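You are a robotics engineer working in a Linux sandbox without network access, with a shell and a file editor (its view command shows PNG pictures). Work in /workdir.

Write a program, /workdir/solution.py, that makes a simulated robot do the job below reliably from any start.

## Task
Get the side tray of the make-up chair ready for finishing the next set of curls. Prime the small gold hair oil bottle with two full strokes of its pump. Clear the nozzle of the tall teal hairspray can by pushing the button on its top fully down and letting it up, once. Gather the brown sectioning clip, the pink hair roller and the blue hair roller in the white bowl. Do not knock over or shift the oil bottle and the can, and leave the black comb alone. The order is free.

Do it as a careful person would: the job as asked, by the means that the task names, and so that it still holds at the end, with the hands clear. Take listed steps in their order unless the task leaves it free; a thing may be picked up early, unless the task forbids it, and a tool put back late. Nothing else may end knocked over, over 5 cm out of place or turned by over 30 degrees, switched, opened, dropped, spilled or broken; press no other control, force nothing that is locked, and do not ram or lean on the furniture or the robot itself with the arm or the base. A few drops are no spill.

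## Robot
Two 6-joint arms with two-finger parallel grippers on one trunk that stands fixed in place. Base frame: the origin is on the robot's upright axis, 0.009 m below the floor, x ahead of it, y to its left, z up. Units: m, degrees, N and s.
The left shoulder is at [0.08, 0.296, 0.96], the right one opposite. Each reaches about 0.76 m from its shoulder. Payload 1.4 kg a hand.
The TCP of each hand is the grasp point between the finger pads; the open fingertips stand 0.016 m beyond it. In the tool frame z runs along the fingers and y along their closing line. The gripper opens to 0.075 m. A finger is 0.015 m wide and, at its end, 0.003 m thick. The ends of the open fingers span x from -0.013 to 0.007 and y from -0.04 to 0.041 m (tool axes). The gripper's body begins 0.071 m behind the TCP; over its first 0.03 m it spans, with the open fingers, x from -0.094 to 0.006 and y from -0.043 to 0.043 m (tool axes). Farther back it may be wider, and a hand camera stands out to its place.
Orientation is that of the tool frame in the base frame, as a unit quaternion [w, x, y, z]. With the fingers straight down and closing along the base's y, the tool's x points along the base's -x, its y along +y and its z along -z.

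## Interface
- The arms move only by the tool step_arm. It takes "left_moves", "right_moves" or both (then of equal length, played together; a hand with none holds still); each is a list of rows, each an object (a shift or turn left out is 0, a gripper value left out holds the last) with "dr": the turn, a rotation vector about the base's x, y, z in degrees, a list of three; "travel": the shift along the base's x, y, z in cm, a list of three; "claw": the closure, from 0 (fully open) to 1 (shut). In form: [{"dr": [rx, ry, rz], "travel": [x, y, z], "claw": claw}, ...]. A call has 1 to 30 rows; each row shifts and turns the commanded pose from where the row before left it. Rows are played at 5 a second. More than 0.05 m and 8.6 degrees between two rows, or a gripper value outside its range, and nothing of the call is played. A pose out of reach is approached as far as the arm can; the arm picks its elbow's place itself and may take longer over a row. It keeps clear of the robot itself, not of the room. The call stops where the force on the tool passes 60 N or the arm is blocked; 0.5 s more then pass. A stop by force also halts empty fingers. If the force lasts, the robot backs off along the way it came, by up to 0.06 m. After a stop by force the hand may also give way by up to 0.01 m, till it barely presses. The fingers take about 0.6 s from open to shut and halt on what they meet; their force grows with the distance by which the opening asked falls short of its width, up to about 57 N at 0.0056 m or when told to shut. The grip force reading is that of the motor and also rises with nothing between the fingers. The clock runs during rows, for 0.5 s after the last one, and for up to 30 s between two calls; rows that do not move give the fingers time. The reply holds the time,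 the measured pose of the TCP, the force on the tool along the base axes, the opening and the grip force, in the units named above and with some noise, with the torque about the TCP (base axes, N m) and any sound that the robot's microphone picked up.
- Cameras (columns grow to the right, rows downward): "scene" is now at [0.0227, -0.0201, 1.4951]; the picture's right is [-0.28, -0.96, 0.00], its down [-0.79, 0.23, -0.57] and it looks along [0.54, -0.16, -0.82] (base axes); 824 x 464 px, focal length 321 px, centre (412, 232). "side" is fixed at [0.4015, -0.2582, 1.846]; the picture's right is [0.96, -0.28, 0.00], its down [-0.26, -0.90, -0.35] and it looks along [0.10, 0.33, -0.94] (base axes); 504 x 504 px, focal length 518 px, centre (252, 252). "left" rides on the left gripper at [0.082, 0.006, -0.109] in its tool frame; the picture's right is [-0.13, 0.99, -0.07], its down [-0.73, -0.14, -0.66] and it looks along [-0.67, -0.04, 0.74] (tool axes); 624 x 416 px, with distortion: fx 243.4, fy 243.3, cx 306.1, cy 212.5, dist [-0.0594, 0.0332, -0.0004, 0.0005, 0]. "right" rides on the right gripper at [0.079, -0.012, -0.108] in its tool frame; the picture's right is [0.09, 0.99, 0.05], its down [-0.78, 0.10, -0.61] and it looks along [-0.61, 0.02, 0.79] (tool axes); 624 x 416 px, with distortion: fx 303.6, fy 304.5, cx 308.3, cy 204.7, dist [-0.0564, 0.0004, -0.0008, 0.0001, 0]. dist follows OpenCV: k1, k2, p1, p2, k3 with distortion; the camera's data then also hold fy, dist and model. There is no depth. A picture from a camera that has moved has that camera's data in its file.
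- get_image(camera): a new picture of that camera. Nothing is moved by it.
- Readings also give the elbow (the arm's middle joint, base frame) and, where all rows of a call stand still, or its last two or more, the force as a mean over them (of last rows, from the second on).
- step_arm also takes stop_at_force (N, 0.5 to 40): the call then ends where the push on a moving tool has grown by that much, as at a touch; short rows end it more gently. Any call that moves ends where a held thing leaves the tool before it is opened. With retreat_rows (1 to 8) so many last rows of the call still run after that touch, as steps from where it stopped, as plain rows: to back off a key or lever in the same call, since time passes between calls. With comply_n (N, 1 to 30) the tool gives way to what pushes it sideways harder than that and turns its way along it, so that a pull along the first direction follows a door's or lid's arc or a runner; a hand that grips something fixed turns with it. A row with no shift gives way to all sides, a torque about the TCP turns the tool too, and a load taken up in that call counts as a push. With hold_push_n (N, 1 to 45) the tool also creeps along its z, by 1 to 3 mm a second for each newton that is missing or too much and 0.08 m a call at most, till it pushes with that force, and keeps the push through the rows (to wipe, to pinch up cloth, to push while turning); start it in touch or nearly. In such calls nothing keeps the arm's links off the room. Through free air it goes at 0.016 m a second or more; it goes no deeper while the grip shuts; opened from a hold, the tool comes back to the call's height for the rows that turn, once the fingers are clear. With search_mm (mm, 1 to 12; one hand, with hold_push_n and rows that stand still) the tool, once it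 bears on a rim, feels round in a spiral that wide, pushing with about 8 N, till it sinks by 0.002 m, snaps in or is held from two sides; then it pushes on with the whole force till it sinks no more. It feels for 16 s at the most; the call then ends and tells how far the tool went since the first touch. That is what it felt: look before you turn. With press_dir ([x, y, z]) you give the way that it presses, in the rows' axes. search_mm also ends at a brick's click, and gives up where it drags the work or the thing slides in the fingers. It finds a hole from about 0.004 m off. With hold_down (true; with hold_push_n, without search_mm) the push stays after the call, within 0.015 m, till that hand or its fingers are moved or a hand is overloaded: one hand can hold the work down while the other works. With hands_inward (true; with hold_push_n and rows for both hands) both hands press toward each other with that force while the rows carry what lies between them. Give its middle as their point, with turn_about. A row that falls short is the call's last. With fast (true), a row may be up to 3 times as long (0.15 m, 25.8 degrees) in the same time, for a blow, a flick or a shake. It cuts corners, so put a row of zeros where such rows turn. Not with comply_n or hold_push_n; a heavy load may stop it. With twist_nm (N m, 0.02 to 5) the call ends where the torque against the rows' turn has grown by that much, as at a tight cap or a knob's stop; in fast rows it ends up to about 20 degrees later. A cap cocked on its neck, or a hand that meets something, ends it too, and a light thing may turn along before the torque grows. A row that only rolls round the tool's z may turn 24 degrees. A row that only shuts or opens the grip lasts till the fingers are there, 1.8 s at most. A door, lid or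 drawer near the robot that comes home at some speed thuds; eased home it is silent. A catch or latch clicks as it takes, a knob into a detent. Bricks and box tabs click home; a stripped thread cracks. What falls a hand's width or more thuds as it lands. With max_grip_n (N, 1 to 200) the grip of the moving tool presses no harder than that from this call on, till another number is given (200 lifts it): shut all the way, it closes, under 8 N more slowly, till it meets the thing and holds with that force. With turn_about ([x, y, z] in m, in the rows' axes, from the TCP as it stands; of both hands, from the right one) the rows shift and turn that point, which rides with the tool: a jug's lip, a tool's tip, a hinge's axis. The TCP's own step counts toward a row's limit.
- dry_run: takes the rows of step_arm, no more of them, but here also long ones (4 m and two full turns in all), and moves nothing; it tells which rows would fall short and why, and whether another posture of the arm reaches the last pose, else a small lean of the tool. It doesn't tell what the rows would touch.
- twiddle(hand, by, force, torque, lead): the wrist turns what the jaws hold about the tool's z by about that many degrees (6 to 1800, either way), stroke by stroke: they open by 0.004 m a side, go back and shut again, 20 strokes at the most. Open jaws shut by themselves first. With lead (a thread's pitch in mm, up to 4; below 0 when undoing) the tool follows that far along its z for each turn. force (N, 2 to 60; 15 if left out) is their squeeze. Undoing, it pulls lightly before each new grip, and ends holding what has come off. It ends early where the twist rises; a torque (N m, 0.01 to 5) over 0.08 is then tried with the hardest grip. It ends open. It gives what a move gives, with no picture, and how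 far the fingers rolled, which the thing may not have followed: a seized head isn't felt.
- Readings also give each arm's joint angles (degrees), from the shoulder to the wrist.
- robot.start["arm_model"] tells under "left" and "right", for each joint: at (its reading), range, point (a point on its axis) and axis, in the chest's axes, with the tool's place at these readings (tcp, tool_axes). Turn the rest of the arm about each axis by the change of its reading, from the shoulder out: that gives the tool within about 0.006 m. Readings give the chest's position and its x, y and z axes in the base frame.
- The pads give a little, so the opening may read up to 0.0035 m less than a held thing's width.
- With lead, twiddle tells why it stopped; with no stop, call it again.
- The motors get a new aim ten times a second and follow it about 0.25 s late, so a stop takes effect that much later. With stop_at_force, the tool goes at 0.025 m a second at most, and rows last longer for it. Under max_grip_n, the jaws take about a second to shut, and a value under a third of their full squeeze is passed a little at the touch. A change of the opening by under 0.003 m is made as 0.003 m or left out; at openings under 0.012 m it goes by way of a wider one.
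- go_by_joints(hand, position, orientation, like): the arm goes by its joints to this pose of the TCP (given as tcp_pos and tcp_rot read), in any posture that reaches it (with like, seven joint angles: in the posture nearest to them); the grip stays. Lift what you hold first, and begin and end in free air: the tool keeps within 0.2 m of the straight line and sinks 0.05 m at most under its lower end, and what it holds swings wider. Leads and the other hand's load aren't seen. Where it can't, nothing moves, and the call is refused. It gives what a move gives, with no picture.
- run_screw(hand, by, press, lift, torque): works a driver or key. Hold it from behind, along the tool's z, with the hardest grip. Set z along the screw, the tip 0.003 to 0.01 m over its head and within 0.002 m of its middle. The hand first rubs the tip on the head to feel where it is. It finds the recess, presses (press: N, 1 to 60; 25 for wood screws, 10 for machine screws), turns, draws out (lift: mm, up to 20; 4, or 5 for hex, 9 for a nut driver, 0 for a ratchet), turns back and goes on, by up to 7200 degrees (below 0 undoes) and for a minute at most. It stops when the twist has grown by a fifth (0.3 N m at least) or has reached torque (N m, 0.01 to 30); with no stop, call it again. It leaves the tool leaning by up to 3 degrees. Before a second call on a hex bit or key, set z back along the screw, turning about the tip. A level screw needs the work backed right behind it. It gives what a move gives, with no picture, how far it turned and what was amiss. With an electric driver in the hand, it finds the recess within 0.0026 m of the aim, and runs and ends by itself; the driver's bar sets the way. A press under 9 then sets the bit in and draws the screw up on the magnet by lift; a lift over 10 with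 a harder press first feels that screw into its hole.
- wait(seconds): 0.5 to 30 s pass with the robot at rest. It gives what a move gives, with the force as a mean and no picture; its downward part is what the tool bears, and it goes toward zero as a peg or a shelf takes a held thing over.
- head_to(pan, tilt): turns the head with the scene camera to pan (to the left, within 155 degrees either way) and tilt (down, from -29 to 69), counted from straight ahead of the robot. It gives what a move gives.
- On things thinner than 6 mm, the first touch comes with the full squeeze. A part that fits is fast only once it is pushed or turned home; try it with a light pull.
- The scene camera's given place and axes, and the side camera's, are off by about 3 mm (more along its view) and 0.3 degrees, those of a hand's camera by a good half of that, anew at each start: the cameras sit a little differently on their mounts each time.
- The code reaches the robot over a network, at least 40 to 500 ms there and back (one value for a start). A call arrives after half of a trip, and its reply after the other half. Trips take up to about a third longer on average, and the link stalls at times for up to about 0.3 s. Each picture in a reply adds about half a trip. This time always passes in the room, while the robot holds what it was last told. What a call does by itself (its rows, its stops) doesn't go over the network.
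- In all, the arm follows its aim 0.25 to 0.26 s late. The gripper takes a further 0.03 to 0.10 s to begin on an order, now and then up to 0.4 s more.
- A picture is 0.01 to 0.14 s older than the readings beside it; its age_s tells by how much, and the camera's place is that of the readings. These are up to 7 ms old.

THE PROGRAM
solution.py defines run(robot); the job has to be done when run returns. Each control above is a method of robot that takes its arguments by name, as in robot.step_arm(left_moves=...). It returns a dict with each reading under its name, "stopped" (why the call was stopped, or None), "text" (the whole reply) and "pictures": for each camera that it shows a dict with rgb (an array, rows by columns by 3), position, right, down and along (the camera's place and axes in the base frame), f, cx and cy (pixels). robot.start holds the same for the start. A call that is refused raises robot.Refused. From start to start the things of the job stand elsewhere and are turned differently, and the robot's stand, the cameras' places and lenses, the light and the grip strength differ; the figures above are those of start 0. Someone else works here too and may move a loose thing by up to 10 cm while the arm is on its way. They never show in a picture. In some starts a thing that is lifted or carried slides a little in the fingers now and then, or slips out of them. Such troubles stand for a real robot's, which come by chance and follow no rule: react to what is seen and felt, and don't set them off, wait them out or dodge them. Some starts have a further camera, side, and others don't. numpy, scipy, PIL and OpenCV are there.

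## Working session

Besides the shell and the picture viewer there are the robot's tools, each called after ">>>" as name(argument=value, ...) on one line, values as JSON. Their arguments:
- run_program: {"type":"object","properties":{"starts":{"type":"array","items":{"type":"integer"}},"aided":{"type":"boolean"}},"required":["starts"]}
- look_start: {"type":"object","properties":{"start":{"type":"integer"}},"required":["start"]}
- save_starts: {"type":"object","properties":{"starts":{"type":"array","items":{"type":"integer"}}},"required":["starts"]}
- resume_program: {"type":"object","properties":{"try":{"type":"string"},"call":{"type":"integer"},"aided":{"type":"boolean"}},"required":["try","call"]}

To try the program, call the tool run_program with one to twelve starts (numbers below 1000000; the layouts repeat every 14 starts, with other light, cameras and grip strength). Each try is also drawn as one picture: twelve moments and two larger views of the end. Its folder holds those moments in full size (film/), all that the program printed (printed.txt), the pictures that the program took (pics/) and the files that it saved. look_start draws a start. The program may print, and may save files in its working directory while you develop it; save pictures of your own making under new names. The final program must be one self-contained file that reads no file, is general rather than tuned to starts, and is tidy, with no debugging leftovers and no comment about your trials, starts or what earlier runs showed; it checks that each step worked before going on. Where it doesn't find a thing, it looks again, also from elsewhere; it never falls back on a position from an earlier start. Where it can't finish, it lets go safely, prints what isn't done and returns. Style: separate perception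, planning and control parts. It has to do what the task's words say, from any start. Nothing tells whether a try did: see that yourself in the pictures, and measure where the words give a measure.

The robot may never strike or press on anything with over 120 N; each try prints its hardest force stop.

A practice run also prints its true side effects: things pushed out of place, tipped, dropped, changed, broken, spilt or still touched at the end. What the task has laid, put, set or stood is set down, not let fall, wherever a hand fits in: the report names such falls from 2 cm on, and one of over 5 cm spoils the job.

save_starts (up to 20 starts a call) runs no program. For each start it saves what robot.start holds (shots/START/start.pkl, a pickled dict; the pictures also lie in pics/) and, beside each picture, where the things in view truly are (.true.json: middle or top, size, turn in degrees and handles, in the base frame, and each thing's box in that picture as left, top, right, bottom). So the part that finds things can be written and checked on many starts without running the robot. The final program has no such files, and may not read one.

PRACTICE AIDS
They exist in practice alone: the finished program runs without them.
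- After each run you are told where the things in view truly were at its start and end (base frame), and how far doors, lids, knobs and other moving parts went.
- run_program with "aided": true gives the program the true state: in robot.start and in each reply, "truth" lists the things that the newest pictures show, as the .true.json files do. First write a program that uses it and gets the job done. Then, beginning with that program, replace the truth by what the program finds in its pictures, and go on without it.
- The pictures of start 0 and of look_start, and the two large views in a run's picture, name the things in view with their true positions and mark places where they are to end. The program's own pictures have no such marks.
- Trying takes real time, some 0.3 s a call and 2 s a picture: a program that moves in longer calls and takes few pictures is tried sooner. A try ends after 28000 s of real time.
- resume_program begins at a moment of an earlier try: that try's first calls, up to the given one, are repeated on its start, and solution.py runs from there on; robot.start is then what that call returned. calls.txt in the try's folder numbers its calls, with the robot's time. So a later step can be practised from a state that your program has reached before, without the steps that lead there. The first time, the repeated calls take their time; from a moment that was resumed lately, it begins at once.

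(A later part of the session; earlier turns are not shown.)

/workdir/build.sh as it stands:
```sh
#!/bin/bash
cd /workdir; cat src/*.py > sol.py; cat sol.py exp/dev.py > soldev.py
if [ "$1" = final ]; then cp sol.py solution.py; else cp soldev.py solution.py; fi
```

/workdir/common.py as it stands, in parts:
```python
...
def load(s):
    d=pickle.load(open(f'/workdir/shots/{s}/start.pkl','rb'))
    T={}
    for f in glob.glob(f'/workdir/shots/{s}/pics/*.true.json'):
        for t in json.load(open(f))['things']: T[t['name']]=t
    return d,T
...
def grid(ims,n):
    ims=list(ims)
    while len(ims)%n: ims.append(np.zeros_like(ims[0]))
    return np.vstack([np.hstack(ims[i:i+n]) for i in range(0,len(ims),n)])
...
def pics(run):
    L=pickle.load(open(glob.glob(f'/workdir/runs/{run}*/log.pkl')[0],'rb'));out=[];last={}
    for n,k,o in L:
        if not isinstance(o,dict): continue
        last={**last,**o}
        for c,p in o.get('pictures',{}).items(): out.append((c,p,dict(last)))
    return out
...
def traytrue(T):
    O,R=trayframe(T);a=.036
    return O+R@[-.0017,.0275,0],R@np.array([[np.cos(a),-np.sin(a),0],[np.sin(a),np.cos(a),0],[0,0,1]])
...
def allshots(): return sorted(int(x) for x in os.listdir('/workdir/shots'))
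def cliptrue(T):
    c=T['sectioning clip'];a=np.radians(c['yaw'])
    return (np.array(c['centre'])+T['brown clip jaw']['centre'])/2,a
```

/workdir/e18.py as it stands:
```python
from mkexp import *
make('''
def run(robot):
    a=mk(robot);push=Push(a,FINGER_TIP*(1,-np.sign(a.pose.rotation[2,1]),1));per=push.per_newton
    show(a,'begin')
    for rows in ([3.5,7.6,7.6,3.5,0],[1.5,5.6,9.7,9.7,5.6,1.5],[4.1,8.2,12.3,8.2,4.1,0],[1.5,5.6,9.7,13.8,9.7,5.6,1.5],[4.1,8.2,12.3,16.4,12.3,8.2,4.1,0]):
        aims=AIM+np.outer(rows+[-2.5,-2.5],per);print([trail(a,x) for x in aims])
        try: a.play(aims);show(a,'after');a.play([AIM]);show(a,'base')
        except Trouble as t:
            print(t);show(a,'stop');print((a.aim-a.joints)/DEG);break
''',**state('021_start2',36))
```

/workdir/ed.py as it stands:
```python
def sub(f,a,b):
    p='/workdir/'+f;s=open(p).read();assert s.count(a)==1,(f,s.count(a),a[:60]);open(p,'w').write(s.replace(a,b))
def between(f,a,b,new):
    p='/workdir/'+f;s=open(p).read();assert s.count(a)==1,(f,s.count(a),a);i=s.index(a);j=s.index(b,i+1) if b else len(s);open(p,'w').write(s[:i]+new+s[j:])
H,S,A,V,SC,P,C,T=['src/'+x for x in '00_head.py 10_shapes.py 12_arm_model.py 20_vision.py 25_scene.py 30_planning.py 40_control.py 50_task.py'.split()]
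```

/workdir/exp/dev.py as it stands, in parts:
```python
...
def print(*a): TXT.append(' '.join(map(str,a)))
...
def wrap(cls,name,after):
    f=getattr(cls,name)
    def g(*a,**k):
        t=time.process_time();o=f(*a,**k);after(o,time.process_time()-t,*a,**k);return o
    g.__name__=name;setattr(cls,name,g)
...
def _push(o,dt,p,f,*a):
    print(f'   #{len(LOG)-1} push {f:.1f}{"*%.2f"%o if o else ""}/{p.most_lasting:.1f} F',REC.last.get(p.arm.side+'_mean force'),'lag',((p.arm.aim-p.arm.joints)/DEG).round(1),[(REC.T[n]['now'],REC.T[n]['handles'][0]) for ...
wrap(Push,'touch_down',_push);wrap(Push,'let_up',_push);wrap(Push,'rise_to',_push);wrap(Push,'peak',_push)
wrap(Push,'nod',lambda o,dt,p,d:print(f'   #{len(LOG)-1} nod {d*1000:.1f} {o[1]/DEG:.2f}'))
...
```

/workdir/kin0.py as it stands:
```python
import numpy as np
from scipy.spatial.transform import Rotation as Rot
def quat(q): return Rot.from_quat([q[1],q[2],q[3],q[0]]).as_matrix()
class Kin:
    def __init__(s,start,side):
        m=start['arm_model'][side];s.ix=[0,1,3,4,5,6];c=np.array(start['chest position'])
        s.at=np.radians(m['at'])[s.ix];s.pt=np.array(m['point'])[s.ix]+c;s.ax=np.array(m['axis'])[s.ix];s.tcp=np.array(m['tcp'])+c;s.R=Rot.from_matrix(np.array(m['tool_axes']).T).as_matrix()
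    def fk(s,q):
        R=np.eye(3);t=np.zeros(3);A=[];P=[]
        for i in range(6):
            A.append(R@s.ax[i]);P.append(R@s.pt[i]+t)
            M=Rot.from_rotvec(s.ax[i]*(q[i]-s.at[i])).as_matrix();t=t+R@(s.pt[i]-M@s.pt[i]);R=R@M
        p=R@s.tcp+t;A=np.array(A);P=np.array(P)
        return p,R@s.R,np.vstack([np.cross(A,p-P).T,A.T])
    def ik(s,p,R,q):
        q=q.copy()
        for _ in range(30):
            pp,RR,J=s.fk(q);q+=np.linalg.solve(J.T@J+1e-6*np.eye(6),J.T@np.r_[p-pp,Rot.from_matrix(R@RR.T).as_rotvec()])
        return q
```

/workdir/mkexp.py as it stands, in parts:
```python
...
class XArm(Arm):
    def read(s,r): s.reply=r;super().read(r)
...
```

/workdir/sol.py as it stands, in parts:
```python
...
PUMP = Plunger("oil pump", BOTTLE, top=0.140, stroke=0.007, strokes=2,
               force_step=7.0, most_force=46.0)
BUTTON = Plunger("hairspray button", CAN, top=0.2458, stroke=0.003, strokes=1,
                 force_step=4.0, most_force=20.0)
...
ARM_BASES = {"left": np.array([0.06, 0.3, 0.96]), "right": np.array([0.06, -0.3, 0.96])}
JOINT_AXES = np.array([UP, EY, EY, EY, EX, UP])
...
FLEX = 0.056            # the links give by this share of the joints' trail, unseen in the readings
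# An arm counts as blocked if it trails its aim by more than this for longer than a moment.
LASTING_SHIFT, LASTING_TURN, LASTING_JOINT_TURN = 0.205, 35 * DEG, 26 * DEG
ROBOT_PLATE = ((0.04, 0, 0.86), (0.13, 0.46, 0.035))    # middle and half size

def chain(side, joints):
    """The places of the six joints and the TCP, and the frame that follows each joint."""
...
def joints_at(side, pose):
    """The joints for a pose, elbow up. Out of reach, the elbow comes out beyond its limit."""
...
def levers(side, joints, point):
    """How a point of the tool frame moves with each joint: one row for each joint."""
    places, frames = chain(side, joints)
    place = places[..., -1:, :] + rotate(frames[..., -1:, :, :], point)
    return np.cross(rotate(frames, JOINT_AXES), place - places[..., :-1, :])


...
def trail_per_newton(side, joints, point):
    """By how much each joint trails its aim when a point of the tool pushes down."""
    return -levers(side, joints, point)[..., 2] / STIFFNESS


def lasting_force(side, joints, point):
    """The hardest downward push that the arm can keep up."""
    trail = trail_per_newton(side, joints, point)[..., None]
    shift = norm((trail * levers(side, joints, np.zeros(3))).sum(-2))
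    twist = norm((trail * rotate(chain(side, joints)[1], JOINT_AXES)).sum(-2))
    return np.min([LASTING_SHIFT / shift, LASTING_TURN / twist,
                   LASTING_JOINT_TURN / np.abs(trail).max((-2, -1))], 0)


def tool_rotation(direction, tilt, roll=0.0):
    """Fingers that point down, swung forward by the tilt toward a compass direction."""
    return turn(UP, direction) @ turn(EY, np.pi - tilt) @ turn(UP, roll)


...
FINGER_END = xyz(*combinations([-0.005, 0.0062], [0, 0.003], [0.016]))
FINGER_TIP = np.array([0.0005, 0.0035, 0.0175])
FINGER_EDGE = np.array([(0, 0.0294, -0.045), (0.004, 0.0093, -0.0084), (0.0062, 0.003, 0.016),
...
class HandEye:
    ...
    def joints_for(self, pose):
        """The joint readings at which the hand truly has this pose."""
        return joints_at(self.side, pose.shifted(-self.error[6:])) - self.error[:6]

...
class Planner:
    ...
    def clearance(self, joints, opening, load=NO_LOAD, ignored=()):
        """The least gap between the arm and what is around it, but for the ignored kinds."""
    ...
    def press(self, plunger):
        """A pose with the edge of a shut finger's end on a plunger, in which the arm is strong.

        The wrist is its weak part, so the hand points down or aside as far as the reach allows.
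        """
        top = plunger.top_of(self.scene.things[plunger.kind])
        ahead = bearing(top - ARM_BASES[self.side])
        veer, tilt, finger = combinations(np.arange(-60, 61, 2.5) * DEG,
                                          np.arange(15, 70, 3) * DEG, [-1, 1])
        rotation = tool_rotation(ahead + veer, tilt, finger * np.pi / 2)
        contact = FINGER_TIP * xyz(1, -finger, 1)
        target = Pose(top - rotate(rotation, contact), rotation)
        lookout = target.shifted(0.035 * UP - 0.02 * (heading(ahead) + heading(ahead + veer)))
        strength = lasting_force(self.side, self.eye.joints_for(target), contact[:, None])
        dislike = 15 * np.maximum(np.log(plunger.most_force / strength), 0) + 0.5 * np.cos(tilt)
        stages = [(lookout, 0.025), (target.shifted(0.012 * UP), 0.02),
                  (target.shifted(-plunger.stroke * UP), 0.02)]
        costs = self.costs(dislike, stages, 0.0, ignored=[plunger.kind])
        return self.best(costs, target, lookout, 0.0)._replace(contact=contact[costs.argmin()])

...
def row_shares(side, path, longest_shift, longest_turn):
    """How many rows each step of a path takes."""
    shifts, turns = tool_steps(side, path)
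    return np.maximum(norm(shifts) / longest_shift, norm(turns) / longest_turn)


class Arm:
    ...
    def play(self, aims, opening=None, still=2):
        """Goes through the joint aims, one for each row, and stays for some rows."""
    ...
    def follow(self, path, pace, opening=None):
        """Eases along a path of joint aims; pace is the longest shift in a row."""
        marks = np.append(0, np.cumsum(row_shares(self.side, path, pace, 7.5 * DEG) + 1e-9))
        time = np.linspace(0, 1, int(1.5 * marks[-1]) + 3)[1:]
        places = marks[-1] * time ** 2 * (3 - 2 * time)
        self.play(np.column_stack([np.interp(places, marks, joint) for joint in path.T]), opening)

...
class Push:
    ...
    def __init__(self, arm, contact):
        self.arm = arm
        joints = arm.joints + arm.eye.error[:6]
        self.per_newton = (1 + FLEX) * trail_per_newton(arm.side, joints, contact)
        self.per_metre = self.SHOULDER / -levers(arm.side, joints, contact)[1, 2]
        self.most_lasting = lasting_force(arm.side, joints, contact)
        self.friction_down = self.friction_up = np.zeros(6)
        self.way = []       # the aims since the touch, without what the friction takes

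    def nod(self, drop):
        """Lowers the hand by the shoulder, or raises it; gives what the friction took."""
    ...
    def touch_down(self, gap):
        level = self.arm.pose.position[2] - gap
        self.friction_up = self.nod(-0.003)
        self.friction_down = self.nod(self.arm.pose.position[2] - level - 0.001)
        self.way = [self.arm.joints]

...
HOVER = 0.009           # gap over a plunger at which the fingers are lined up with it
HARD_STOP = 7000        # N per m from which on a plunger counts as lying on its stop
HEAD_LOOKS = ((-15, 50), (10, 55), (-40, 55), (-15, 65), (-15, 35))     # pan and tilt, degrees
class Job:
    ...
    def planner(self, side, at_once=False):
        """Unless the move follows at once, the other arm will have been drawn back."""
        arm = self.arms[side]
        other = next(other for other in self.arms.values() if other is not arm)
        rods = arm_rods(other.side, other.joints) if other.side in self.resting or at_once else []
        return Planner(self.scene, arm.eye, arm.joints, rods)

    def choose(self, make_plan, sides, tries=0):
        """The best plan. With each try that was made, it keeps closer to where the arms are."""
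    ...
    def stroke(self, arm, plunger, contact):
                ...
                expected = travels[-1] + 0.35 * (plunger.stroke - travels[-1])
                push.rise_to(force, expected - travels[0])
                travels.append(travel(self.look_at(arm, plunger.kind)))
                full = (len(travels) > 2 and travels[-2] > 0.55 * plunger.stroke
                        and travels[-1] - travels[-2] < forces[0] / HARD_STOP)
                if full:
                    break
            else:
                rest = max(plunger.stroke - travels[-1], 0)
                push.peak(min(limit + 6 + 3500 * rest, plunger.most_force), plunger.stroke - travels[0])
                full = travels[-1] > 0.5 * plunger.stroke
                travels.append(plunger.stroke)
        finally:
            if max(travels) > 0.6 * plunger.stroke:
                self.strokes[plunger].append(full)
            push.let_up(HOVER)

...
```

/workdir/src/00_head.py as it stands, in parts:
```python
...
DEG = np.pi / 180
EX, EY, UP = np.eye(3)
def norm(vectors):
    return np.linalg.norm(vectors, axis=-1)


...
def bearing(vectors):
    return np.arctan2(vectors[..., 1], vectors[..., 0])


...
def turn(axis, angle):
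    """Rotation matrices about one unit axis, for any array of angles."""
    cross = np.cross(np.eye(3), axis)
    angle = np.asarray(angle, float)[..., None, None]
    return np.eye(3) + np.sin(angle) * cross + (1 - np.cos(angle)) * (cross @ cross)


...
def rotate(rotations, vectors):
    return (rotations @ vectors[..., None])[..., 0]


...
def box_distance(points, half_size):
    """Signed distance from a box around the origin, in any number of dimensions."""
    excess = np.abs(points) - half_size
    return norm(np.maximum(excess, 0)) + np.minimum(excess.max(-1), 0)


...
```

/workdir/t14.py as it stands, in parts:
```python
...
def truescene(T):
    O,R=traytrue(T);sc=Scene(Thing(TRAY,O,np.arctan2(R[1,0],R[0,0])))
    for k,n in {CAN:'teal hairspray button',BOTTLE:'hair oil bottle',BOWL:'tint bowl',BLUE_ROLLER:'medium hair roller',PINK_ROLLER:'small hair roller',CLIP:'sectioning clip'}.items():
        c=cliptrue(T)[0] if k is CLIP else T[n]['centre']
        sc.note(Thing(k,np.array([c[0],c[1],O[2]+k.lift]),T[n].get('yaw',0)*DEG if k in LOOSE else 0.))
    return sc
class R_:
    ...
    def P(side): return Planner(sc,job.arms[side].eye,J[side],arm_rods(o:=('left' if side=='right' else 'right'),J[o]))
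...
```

>>> resume_program(try="021_start2", call=36, aided=true)

```text
start 2: the program ran to its end; ended at 91 s after 12 calls; force stops 0; side effects: spilled 4 ml or g; the hand isn't clear of hair oil pump; picture: runs/023_start2/film.png
truly, at the start (base frame, m): oil pump middle [0.707, -0.054, 0.899], slid to -0.0 (shut 0.0, open 0.007); teal hairspray button middle [0.73, 0.006, 1.006], slid to -0.0 (shut 0.0, open 0.003); sectioning clip middle [0.568, 0.211, 0.776], turned 137.0 degrees; tint bowl middle [0.608, 0.069, 0.8], turned 96.0 degrees; small hair roller middle [0.504, 0.117, 0.783], turned 96.0 degrees; medium hair roller middle [0.45, 0.177, 0.787], turned 96.0 degrees; brown clip jaw middle [0.575, 0.22, 0.776], turned to -0.0 degrees (shut 0.0, open 32.0); tail comb middle [0.664, 0.179, 0.771], turned 136.0 degrees; hair oil bottle middle [0.706, -0.056, 0.828], turned 126.0 degrees; firm hold hairspray can middle [0.73, 0.006, 0.883], turned 68.0 degrees
truly, at the end (base frame, m): oil pump middle [0.718, -0.046, 0.899], slid to -0.0 (shut 0.0, open 0.007); teal hairspray button middle [0.73, 0.006, 1.006], slid to -0.0 (shut 0.0, open 0.003); sectioning clip middle [0.568, 0.211, 0.776], turned 137.0 degrees; tint bowl middle [0.608, 0.069, 0.8], turned 96.0 degrees; small hair roller middle [0.504, 0.117, 0.783], turned 96.0 degrees; medium hair roller middle [0.45, 0.177, 0.787], turned 96.0 degrees; firm hold hairspray can middle [0.73, 0.006, 0.883], turned 68.0 degrees; hair oil bottle middle [0.716, -0.048, 0.828], turned 131.0 degrees; tail comb middle [0.664, 0.179, 0.771], turned 136.0 degrees; brown clip jaw middle [0.575, 0.22, 0.776], turned to -0.0 degrees (shut 0.0, open 32.0)
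truly, parts that move: oil pump slides from 0 (shut) to 7 (open) mm: -0 at the start, -0 to 2.2 on the way, -0 at the end; teal hairspray button slides from 0 (shut) to 3 (open) mm: -0 at the start, -0 to -0 on the way, -0 at the end; brown clip jaw turns from 0 (shut) to 32 (open) degrees: -0 at the start, -0 to -0 on the way, -0 at the end
begin 66.5 0.210/32.9 tip [714.4 -49.1 904. ] [0.75, 0.2, 19.57] 0.0022 [0.706, -0.055, 0.828] 0
['0.247/39.0', '0.290/46.2', '0.290/46.2', '0.247/39.0', '0.210/32.9', '0.184/28.5', '0.184/28.5']
after 69.0 0.188/28.8 tip [715.1 -48.2 906.5] [-3.73, -1.14, 18.13] 0.0015 [0.706, -0.055, 0.828] 0
base 70.2 0.211/32.9 tip [714.1 -48.8 904.3] [0.04, 0.24, 19.06] 0.002 [0.706, -0.055, 0.828] 0
['0.227/35.5', '0.269/42.7', '0.311/49.9', '0.311/49.9', '0.269/42.7', '0.227/35.5', '0.184/28.6', '0.184/28.6']
after 72.9 0.188/29.4 tip [715.  -48.1 906.8] [-3.96, -0.93, 18.09] 0.0013 [0.706, -0.055, 0.828] 0
base 74.1 0.211/32.7 tip [714.5 -48.9 904.2] [0.42, -0.05, 19.78] 0.0022 [0.706, -0.055, 0.828] 0
['0.254/39.8', '0.296/47.0', '0.336/54.2', '0.296/47.0', '0.254/39.8', '0.211/32.7', '0.184/28.3', '0.184/28.3']
after 76.8 0.186/29.5 tip [715.2 -49.8 905.1] [0.07, 0.33, 16.92] 0.0012 [0.706, -0.055, 0.828] 0
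base 78.1 0.210/33.2 tip [715.1 -50.6 903.7] [-1.16, 0.59, 19.04] 0.002 [0.706, -0.055, 0.828] 0
['0.226/35.8', '0.269/43.0', '0.310/50.2', '0.350/57.4', '0.310/50.2', '0.269/43.0', '0.226/35.8', '0.183/28.8', '0.183/28.8']
after 80.9 0.186/29.0 tip [714.8 -49.7 904.9] [0.72, 0.16, 16.4] 0.0011 [0.706, -0.055, 0.828] 0
base 82.2 0.211/33.2 tip [714.6 -49.9 904.3] [3.21, 1.23, 18.88] 0.0018 [0.706, -0.055, 0.828] 0
['0.254/40.4', '0.296/47.6', '0.336/54.8', '0.375/62.0', '0.336/54.8', '0.296/47.6', '0.254/40.4', '0.211/33.2', '0.184/28.8', '0.184/28.8']
stopped in row 6 (right hand): the arm was blocked (hand on something outside); the commanded pose is now the measured one
stop 90.7 0.004/0.6 tip [708.8 -54.5 919.7] [-6.05, -1.21, -1.18] -0.0 [0.716, -0.048, 0.828] 0
[ 0.02169797  0.84209921 -1.12922478  0.70280625  0.20753572  0.26707812]
```

```bash
cd /workdir && export OMP_NUM_THREADS=1 && sed -i 's/for rows in (.*/for rows in ([3.5,*[7]*10,3.5,0],[4,*[8]*10,4,0],[3,6,*[9]*10,6,3,0],[3,6,*[9.7]*10,6,3,0],[3,7,*[10.4]*10,7,3,0],[3,7,*[11.1]*10,7,3,0],[4,8,*[12]*10,8,4,0]):/; s/print(\[trail(a,x) for x in aims\])/print(max(rows),trail(a,aims[5]),((aims[5]-a.joints)\/DEG).round(1),(a.joints\/DEG).round())/' e18.py && python e18.py
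```

```text
(no output)
```

>>> resume_program(try="021_start2", call=36, aided=true)

```text
start 2: the program ran to its end; ended at 109 s after 16 calls; force stops 0; side effects: spilled 4 ml or g; picture: runs/024_start2/film.png
truly, at the start (base frame, m): oil pump middle [0.707, -0.054, 0.899], slid to -0.0 (shut 0.0, open 0.007); teal hairspray button middle [0.73, 0.006, 1.006], slid to -0.0 (shut 0.0, open 0.003); sectioning clip middle [0.568, 0.211, 0.776], turned 137.0 degrees; tint bowl middle [0.608, 0.069, 0.8], turned 96.0 degrees; small hair roller middle [0.504, 0.117, 0.783], turned 96.0 degrees; medium hair roller middle [0.45, 0.177, 0.787], turned 96.0 degrees; brown clip jaw middle [0.575, 0.22, 0.776], turned to -0.0 degrees (shut 0.0, open 32.0); tail comb middle [0.664, 0.179, 0.771], turned 136.0 degrees; hair oil bottle middle [0.706, -0.056, 0.828], turned 126.0 degrees; firm hold hairspray can middle [0.73, 0.006, 0.883], turned 68.0 degrees
truly, at the end (base frame, m): oil pump middle [0.717, -0.049, 0.899], slid to -0.0 (shut 0.0, open 0.007); teal hairspray button middle [0.73, 0.006, 1.006], slid to -0.0 (shut 0.0, open 0.003); sectioning clip middle [0.568, 0.211, 0.776], turned 137.0 degrees; tint bowl middle [0.608, 0.069, 0.8], turned 96.0 degrees; small hair roller middle [0.504, 0.117, 0.783], turned 96.0 degrees; medium hair roller middle [0.45, 0.177, 0.787], turned 96.0 degrees; firm hold hairspray can middle [0.73, 0.006, 0.883], turned 68.0 degrees; hair oil bottle middle [0.715, -0.051, 0.828], turned 133.0 degrees; tail comb middle [0.664, 0.179, 0.771], turned 136.0 degrees; brown clip jaw middle [0.575, 0.22, 0.776], turned to -0.0 degrees (shut 0.0, open 32.0)
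truly, parts that move: oil pump slides from 0 (shut) to 7 (open) mm: -0 at the start, -0 to 2.2 on the way, -0 at the end; teal hairspray button slides from 0 (shut) to 3 (open) mm: -0 at the start, -0 to -0 on the way, -0 at the end; brown clip jaw turns from 0 (shut) to 32 (open) degrees: -0 at the start, -0 to -0 on the way, -0 at the end
begin 66.5 0.210/32.9 tip [714.4 -49.1 904. ] [0.75, 0.2, 19.57] 0.0022 [0.706, -0.055, 0.828] 0
7 0.283/45.1 [ 0.1 13.   8.  26.  10.1 -6.4] [  9.  71.  42.   9. -36.  73.]
after 70.6 0.188/29.0 tip [714.9 -48.3 907.2] [-2.48, -1.02, 17.52] 0.0011 [0.706, -0.055, 0.828] 0
base 71.8 0.210/33.4 tip [714.1 -48.7 903.9] [4.99, 1.01, 18.76] 0.0021 [0.706, -0.055, 0.828] 0
8 0.293/47.4 [ 0.1 13.7  7.6 28.  10.6 -6.6] [  9.  71.  43.   8. -36.  73.]
after 75.9 0.185/29.1 tip [714.2 -48.1 904.2] [1.66, 0.05, 17.31] 0.0014 [0.706, -0.055, 0.828] 0
base 77.2 0.210/32.9 tip [714.4 -49.  903.9] [2.67, 0.66, 19.09] 0.002 [0.706, -0.055, 0.828] 0
9 0.304/48.7 [ 0.1 13.9  8.5 28.2 11.  -7. ] [  9.  71.  42.   8. -36.  73.]
after 81.6 0.188/29.0 tip [715.3 -49.1 906.9] [-4.17, -0.5, 17.53] 0.0013 [0.706, -0.055, 0.828] 0
base 82.9 0.211/32.8 tip [714.8 -49.7 904. ] [-0.2, 0.27, 19.7] 0.002 [0.706, -0.055, 0.828] 0
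9.7 0.311/49.8 [ 0.2 14.3  8.9 28.5 11.2 -7.1] [  9.  71.  42.   9. -35.  73.]
after 87.3 0.187/29.1 tip [715.1 -49.4 905.9] [-0.91, 0.01, 17.23] 0.0012 [0.706, -0.055, 0.828] 0
base 88.6 0.210/33.0 tip [714.5 -49.  903.5] [0.6, 0.25, 19.69] 0.0021 [0.706, -0.055, 0.828] 0
10.4 0.317/51.3 [ 0.1 14.9  8.4 30.1 11.3 -7.3] [  9.  71.  43.   8. -35.  73.]
after 93.1 0.186/29.1 tip [714.6 -48.7 904.7] [-1.51, -0.53, 17.41] 0.0012 [0.706, -0.055, 0.828] 0
base 94.3 0.210/32.9 tip [714.6 -49.2 903.7] [-0.81, 0.17, 19.73] 0.0021 [0.706, -0.055, 0.828] 0
11.1 0.324/52.3 [ 0.1 15.   9.2 30.3 11.8 -7.6] [  9.  71.  42.   8. -36.  73.]
after 98.8 0.187/29.2 tip [715.  -48.4 906.3] [-2.04, -0.78, 17.42] 0.0014 [0.706, -0.055, 0.828] 0
base 100.0 0.210/33.3 tip [714.4 -48.8 903.7] [2.9, 0.8, 18.98] 0.0022 [0.706, -0.055, 0.828] 0
12 0.333/54.4 [ 0.2 15.3  9.4 31.7 12.5 -7.7] [  9.  71.  43.   8. -36.  73.]
stopped in row 6 (right hand): the arm was blocked (hand on something outside); the commanded pose is now the measured one
stop 108.7 0.006/1.0 tip [711.  -52.9 928.9] [-7.9, -1.04, -0.12] -0.0 [0.715, -0.051, 0.828] 0
[-0.00801077  0.60771261 -0.17534788  0.25602304  0.27640835  0.35039657]
```

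```bash
cd /workdir && export OMP_NUM_THREADS=1 && cat > e.py <<'E'
from ed import *
between(A,'# An arm counts as blocked','ROBOT_PLATE','''# An arm counts as blocked if a call ends with the hand much farther behind its aim than this,
HAND_TRAIL, HAND_TURN_TRAIL = 0.205, 35 * DEG
# or if a joint is farther behind than this for over half a second.
JOINT_TRAIL = 28.5 * DEG
''')
between(A,'def lasting_force','def tool_rotation','''def push_limits(side, joints, point):
    """The hardest downward push that a call may end with, and the hardest within a call."""
    trail = trail_per_newton(side, joints, point)[..., None]
    shift = norm((trail * levers(side, joints, np.zeros(3))).sum(-2))
    twist = norm((trail * rotate(chain(side, joints)[1], JOINT_AXES)).sum(-2))
    passing = JOINT_TRAIL / np.abs(trail).max((-2, -1))
    return np.min([HAND_TRAIL / shift, HAND_TURN_TRAIL / twist, 0.9 * passing], 0), passing


''')
sub(A,'FINGER_TIP = np.array([0.0005, 0.0035, 0.0175])','FINGER_TIP = np.array([0.0005, 0.003, 0.0167])')
sub(S,'top=0.2458, stroke','top=0.2446, stroke')
sub(P,'''        strength = lasting_force(self.side, self.eye.joints_for(target), contact[:, None])
        dislike = 15 * np.maximum(np.log(plunger.most_force / strength), 0) + 0.5 * np.cos(tilt)
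''','''        limits = np.array(push_limits(self.side, self.eye.joints_for(target), contact[:, None]))
        dislike = (6, 20) @ np.maximum(np.log(plunger.most_force / limits), 0) + 0.5 * np.cos(tilt)
''')
sub(P,'np.arange(-60, 61, 2.5) * DEG,\n','np.arange(-60, 61, 1) * DEG,\n')
sub(C,'''        self.most_lasting = lasting_force(arm.side, joints, contact)
''','''        self.most_lasting, self.most_passing = push_limits(arm.side, joints, contact)
''')
sub(C,'''        self.way = []       # the aims since the touch, without what the friction takes
''','''        self.touch = arm.joints
        self.states = [(0.0, 0.0)]      # force and depth below the touch, for each step made
''')
between(C,'        self.way = [self.arm.joints]',None,'''        self.touch = self.arm.joints

    def aims_for(self, states, friction):
        return self.touch + np.array(states) @ (self.per_newton, self.per_metre) + friction

    def rise_to(self, force, depth):
        """Pushes harder, expecting the fingers to end at about this depth."""
        self.states.append((force, depth))
        goal = self.aims_for((force, depth), self.friction_down)
        self.arm.follow(np.linspace(self.arm.aim, goal, 4), self.PACE)

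    def bear_down(self, force, depth):
        """Gives one firmer push and eases off in the same call; gives the force reached."""
        arm, (force_now, depth_now) = self.arm, self.states[-1]
        calm = force < 0.94 * self.most_passing
        one_newton = np.array([arm.aim, arm.aim + self.per_newton])
        step = (0.5 if calm else 1) / row_shares(arm.side, one_newton, 0.046, 8.3 * DEG)[0]
        top = min(force, self.most_passing + 1.25 * step)
        forces = np.concatenate([np.arange(top, force_now, -step)[::-1], [top] * 2 * calm,
                                 np.arange(top, 0.85 * force_now, -step) - step])
        depths = np.interp(forces, (force_now, force), (depth_now, depth))
        arm.play(self.aims_for(np.column_stack([forces, depths]), self.friction_down))
        return top

    def let_up(self, gap):
        """Goes back through the states of the push, and lifts off."""
        arm = self.arm
        if norm(arm.aim - arm.joints) > 3 * DEG:
            arm.follow(np.vstack([arm.aim, self.aims_for(self.states[:-1][::-1] or self.states,
                                                         self.friction_up)]), self.PACE)
        below = (arm.joints - self.touch)[1] / self.per_metre[1]
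        self.nod(-max(below + gap, 0.002))
        arm.trim = arm.aim - arm.joints


''')
sub(C,'[top] * 2 * calm,','[top] * (2 if calm else 0),')
between(T,'                rest = max(plunger.stroke','                travels.append(plunger.stroke)','''                needed = limit + STIFFEST_SPRING * max(plunger.stroke - travels[-1], 0)
                reached = push.bear_down(min(needed + 4, plunger.most_force + 1),
                                         plunger.stroke - travels[0])
                full = reached > min(needed, plunger.most_force) - 1
''')
sub(T,'HARD_STOP = 7000 ','STIFFEST_SPRING = 4000  # N per m, of a plunger\nHARD_STOP = 7000 ')
D='exp/dev.py'
s=open(D).read()
s=s.replace("wrap(Push,'peak'","wrap(Push,'bear_down'").replace('/{p.most_lasting:.1f}','/{p.most_lasting:.0f},{p.most_passing:.0f}')
open(D,'w').write(s)
E
python e.py && ./build.sh && cat > t21.py <<'E'
from t14 import *
for s in range(14):
  d,T=load(s);job=Job(R_(d));job.scene=sc=truescene(T);out=f'{s}'
  for PL in (PUMP,BUTTON):
    t=time.time();p=job.choose(lambda P:P.press(PL),ARM_BASES);q=joints_at(p.side,p.target)
    out+=f' | {p.side[0]} c{p.cost:.1f} t{np.arccos(-p.target.rotation[2,2])/DEG:.0f} F %.0f %.0f '%push_limits(p.side,q,p.contact)+str((q/DEG).round().astype(int).tolist())+' g%.0f %.1fs'%(job.planner(p.side).clearance(q[None],0.,ignored=[PL.kind])[0]*1000,time.time()-t)
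  print(out)
E
python t21.py; grep -h "search" runs/021*/dev.txt runs/019*/dev.txt runs/015*/dev.txt | grep clip | sed -E 's/ +/ /g' | cut -c1-110 | head -70
```

```text
0 | r c4.6 t69 F 24 46 [2, 70, 39, 18, -53, 59] g36 0.3s | r c1.2 t69 F 18 27 [11, 58, 42, 15, -30, 77] g45 0.3s
1 | r c3.8 t69 F 28 46 [-15, 54, 68, 6, -55, 56] g36 0.2s | r c0.5 t69 F 20 27 [-5, 38, 77, 0, -32, 76] g45 0.2s
2 | r c12.3 t69 F 20 33 [8, 72, 38, 9, -42, 70] g33 0.3s | l c2.4 t69 F 14 22 [-18, 59, 41, 11, 9, -87] g45 0.1s
3 | r c1.2 t15 F 42 80 [8, 55, 41, 72, -8, 58] g23 0.4s | r c0.5 t69 F 20 26 [4, 27, 98, -12, -27, 79] g45 0.3s
4 | r c0.8 t24 F 46 60 [-21, 48, 52, 68, -21, 30] g32 0.2s | r c0.5 t69 F 20 25 [9, 10, 118, -16, 24, -80] g45 0.2s
5 | r c1.8 t21 F 38 71 [19, 55, 41, 67, -13, 54] g31 0.4s | l c0.5 t69 F 20 26 [-19, 27, 97, -10, 27, -79] g45 0.4s
6 | r c0.8 t27 F 46 56 [-16, 49, 52, 68, -25, 24] g32 0.2s | r c0.5 t69 F 20 25 [15, 11, 118, -16, 24, -80] g45 0.2s
7 | r c0.7 t18 F 46 73 [16, 52, 44, 72, -14, 40] g26 0.4s | l c0.5 t69 F 20 26 [-23, 27, 97, -10, 27, -79] g42 0.4s
8 | r c1.4 t15 F 42 80 [-13, 53, 41, 73, -7, 63] g29 0.2s | r c0.5 t69 F 20 25 [12, 19, 107, -12, 25, -80] g45 0.2s
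9 | r c0.6 t24 F 52 60 [5, 34, 77, 58, -21, 29] g23 0.4s | r c0.5 t69 F 20 24 [4, 8, 122, -17, -23, 81] g45 0.4s
10 | r c2.1 t21 F 36 75 [1, 53, 41, 67, -10, 61] g32 0.3s | r c0.5 t69 F 20 26 [2, 24, 98, -9, -27, 79] g45 0.3s
11 | r c3.5 t39 F 29 50 [2, 58, 41, 52, -28, 49] g34 0.3s | r c0.6 t66 F 20 28 [6, 39, 74, 5, -31, 75] g45 0.3s
12 | l c3.5 t39 F 29 50 [-34, 58, 40, 53, -28, 49] g31 0.4s | l c0.5 t69 F 20 26 [-4, 27, 95, -8, 27, -79] g45 0.3s
13 | r c0.6 t24 F 51 60 [3, 33, 77, 59, -21, 30] g31 0.4s | r c0.5 t69 F 20 24 [7, 4, 125, -16, -22, 81] g45 0.4s
 search clip 0.68 at [ 0.494 -0.014 0.792] 134 true ([0.491, -0.01, 0.783], 142.0) 5.3s
 search clip 0.93 at [0.575 0.219 0.772] 137 true ([0.568, 0.211, 0.776], 137.0) 4.5s
 search clip 0.72 at [0.377 0.173 0.778] 329 true ([0.372, 0.185, 0.771], -30.0) 5.7s
 search clip 0.78 at [0.356 0.152 0.774] 269 true ([0.364, 0.156, 0.773], -93.0) 5.3s
 search clip 0.66 at [0.515 0.12 0.788] 87 true ([0.514, 0.134, 0.784], 90.0) 4.7s
 search clip 0.89 at [ 0.407 -0.112 0.777] 138 true ([0.407, -0.113, 0.777], 139.0) 4.7s
 search clip 0.57 at [ 0.76 -0.079 0.788] 6 true ([0.514, 0.134, 0.784], 90.0) 4.8s
 search clip 0.81 at [0.43 0.35 0.788] 297 true ([0.439, 0.356, 0.782], -65.0) 4.8s
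 search clip 0.84 at [0.384 0.317 0.788] 277 true ([0.395, 0.315, 0.782], -82.0) 4.7s
 search clip 0.46 at [0.572 0.217 0.772] 132 true ([0.568, 0.211, 0.776], 137.0) 5.1s
 search clip 0.54 at [ 0.827 -0.034 0.772] 192 true ([0.568, 0.211, 0.776], 137.0) 4.7s
 search clip 0.55 at [ 0.839 -0.029 0.772] 190 true ([0.568, 0.211, 0.776], 137.0) 4.3s
 search clip 0.56 at [ 0.834 -0.031 0.772] 193 true ([0.568, 0.211, 0.776], 137.0) 4.5s
 search clip 0.64 at [0.566 0.213 0.772] 139 true ([0.568, 0.211, 0.776], 137.0) 4.8s
 search clip 0.88 at [0.577 0.221 0.772] 137 true ([0.568, 0.211, 0.776], 137.0) 4.5s
 search clip 0.37 at [ 0.724 -0.226 0.767] 158 true ([0.638, 0.147, 0.766], 69.0) 4.9s
 search clip 0.39 at [ 0.617 -0.195 0.767] 160 true ([0.638, 0.147, 0.766], 69.0) 4.8s
 search clip 0.53 at [ 0.595 -0.192 0.767] 343 true ([0.638, 0.147, 0.766], 69.0) 4.9s
 search clip 0.88 at [ 0.404 -0.111 0.777] 139 true ([0.407, -0.113, 0.777], 139.0) 4.8s
 search clip 0.69 at [0.357 0.152 0.774] 267 true ([0.364, 0.156, 0.773], -93.0) 4.8s
```

```bash
cd /workdir && export OMP_NUM_THREADS=1 && cat ov.py; for r in 014_start10 015_start4 015_start12 015_start7; do ls runs/$r/o_*.jpg | tail -6 | tr '\n' ' '; echo; done; cat > t22.py <<'E'
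from common import *
ims=[]
for r in ('014_start10','015_start4','015_start12','015_start7'):
    P=[p for c,p,o in pics(r) if c in('left','right')]
    ims+=[P[-4]['rgb'][:,:,::-1],P[-1]['rgb'][:,:,::-1]]
cv2.imwrite('v/a.png',grid(ims,2))
for s in allshots():
    d,T=load(s);O,R=traytrue(T)
    z=[round((T[n]['centre'][2]-O[2])*1000) for n in ('sectioning clip','small hair roller','medium hair roller') if n in T]
    if z[0]>7 or z[1]>14 or z[2]>18: print(s,z)
print(T['tail comb'])
E
python t22.py
```

```text
import sys,glob,cv2
from common import grid
d=glob.glob(f'/workdir/runs/{sys.argv[1]}*')[0]
fs=[f'{d}/o_{int(n):03d}.jpg' for n in sys.argv[2:]] or sorted(glob.glob(d+'/o_*.jpg'))
ims=[cv2.imread(f) for f in fs]
n=2 if len(ims)<=6 else 3 if len(ims)<=12 else 5
if n==5: ims=[cv2.resize(i,None,fx=.6,fy=.6,interpolation=cv2.INTER_AREA) for i in ims]
cv2.imwrite('/workdir/v/a.png',grid(ims,n))
runs/014_start10/o_118.jpg runs/014_start10/o_124.jpg runs/014_start10/o_126.jpg runs/014_start10/o_129.jpg runs/014_start10/o_136.jpg runs/014_start10/o_143.jpg 
runs/015_start4/o_141.jpg runs/015_start4/o_147.jpg runs/015_start4/o_149.jpg runs/015_start4/o_152.jpg runs/015_start4/o_157.jpg runs/015_start4/o_163.jpg 
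runs/015_start12/o_134.jpg runs/015_start12/o_139.jpg runs/015_start12/o_142.jpg runs/015_start12/o_145.jpg runs/015_start12/o_153.jpg runs/015_start12/o_161.jpg 
runs/015_start7/o_157.jpg runs/015_start7/o_163.jpg runs/015_start7/o_165.jpg runs/015_start7/o_169.jpg runs/015_start7/o_176.jpg runs/015_start7/o_183.jpg 
{'name': 'tail comb', 'centre': [0.664, 0.179, 0.771], 'size': [0.215, 0.026, 0.004], 'yaw': 136.0, 'tilt': 0, 'foot_top_z': [0.769, 0.773], 'box': [237, 252, 293, 322]}
```

View /workdir/v/a.png

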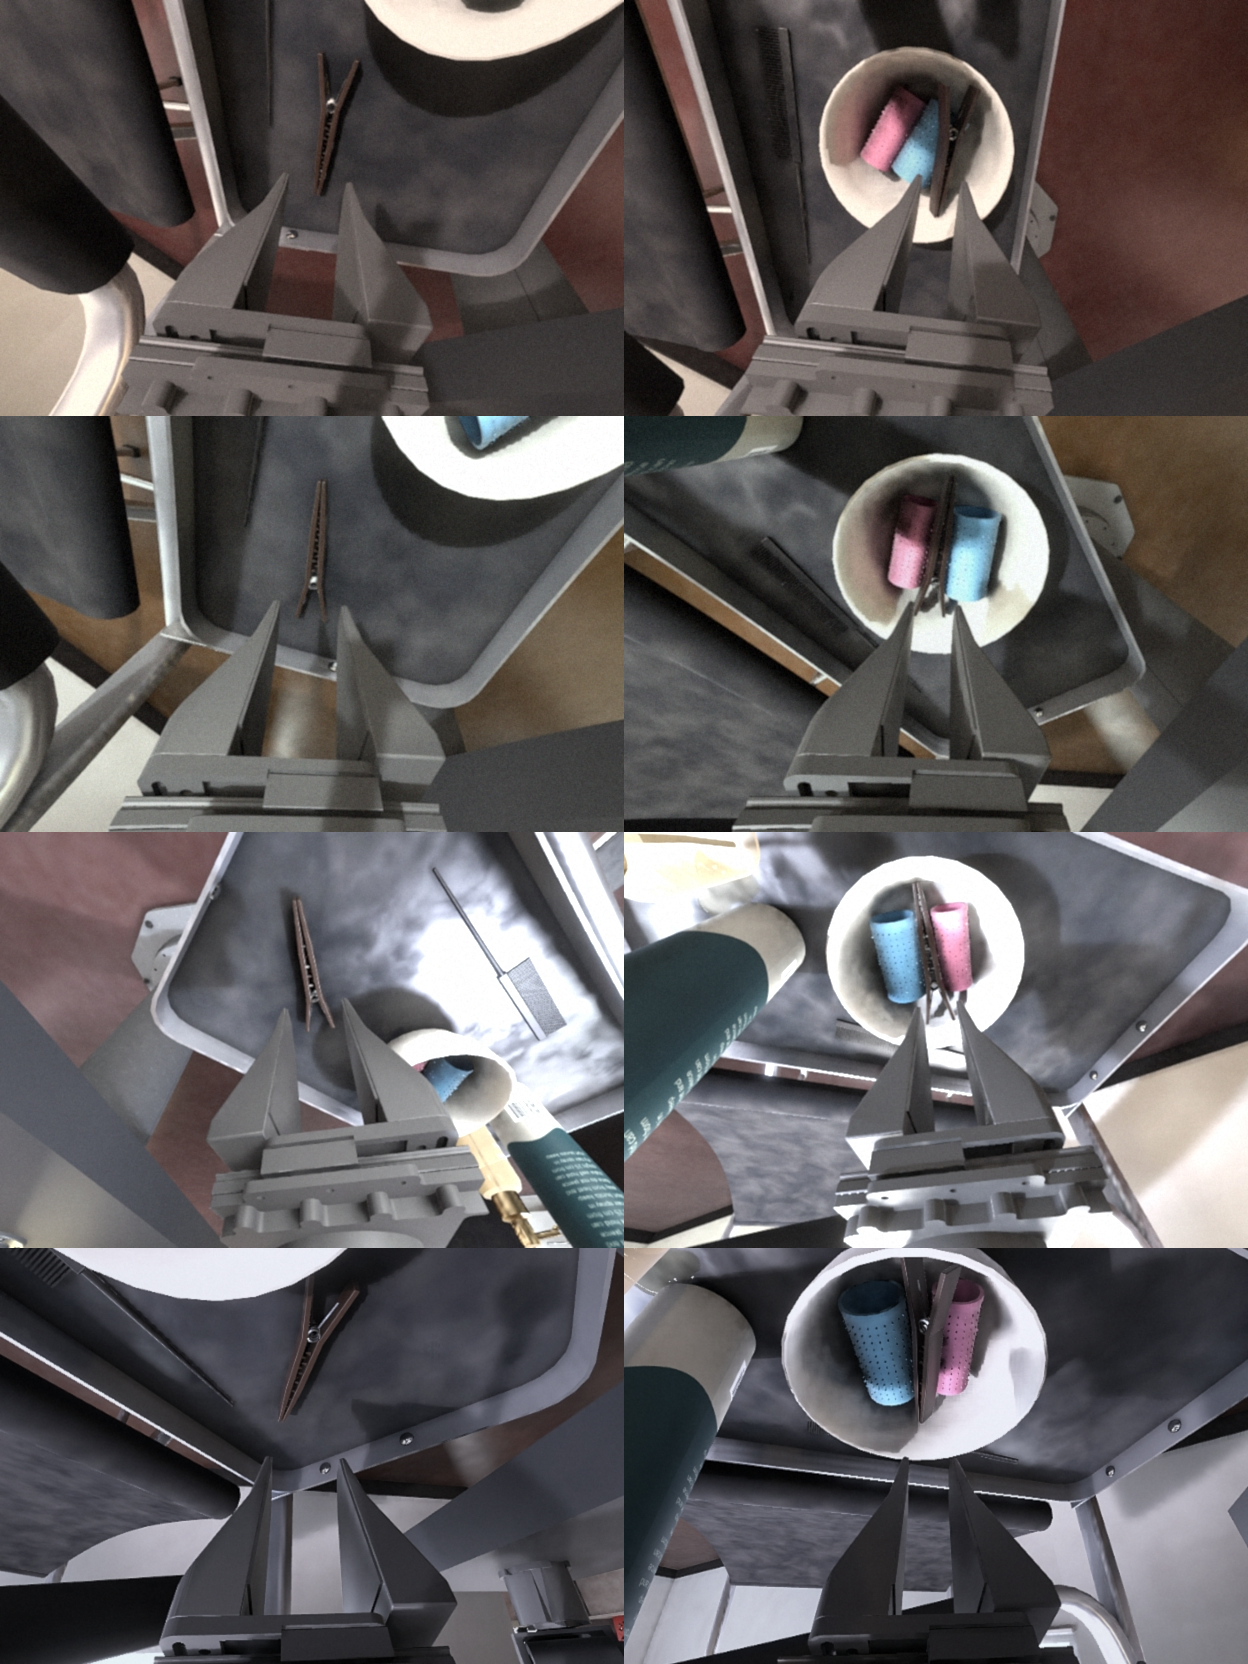

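```bash
cd /workdir && export OMP_NUM_THREADS=1 && cat > t23.py <<'E'
from t14 import *
out=[]
for s in allshots():
    d,T=load(s)
    if 'tail comb' not in T or 'brown clip jaw' not in T or 'sectioning clip' not in T: continue
    c,a=cliptrue(T);cb=T['tail comb'];O,R=traytrue(T)
    loc=(c-cb['centre'])@turn(UP,cb['yaw']*DEG)
    out.append((round(box_distance(loc[:2],np.array(cb['size'][:2])/2)*1000),s,((c-O)@R*1000)[:2].round().tolist(),round((a-bearing(R[:,0]))/DEG%360),((cb['centre']-O)@R*1000)[:2].round().tolist(),round(cb['yaw']-bearing(R[:,0])/DEG)))
for o in sorted(out)[:14]+sorted(out)[-4:]: print(o)
E
python t23.py
```

```text
(25, 2, [-122.0, 60.0], 177, [-28.0, 92.0], 176)
(25, 16, [-122.0, 60.0], 177, [-28.0, 92.0], 176)
(25, 30, [-122.0, 60.0], 177, [-28.0, 92.0], 176)
(25, 100, [-122.0, 60.0], 177, [-28.0, 92.0], 176)
(25, 900006, [-122.0, 60.0], 177, [-28.0, 92.0], 176)
(36, 1, [-145.0, 53.0], 181, [-28.0, 93.0], 176)
(36, 15, [-145.0, 53.0], 181, [-28.0, 93.0], 176)
(36, 29, [-145.0, 53.0], 181, [-28.0, 93.0], 176)
(36, 5013, [-145.0, 53.0], 181, [-28.0, 93.0], 176)
(36, 900005, [-145.0, 53.0], 181, [-28.0, 93.0], 176)
(37, 3, [-146.0, 51.0], 154, [-27.0, 92.0], 176)
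(37, 9, [-144.0, 51.0], 323, [-27.0, 92.0], 176)
(37, 17, [-146.0, 51.0], 154, [-27.0, 92.0], 176)
(37, 23, [-144.0, 51.0], 323, [-27.0, 92.0], 176)
(73, 5, [-127.0, 14.0], 11, [-28.0, 93.0], 176)
(73, 19, [-127.0, 14.0], 11, [-28.0, 93.0], 176)
(73, 33, [-127.0, 14.0], 11, [-28.0, 93.0], 176)
(73, 103, [-127.0, 14.0], 11, [-28.0, 93.0], 176)
```

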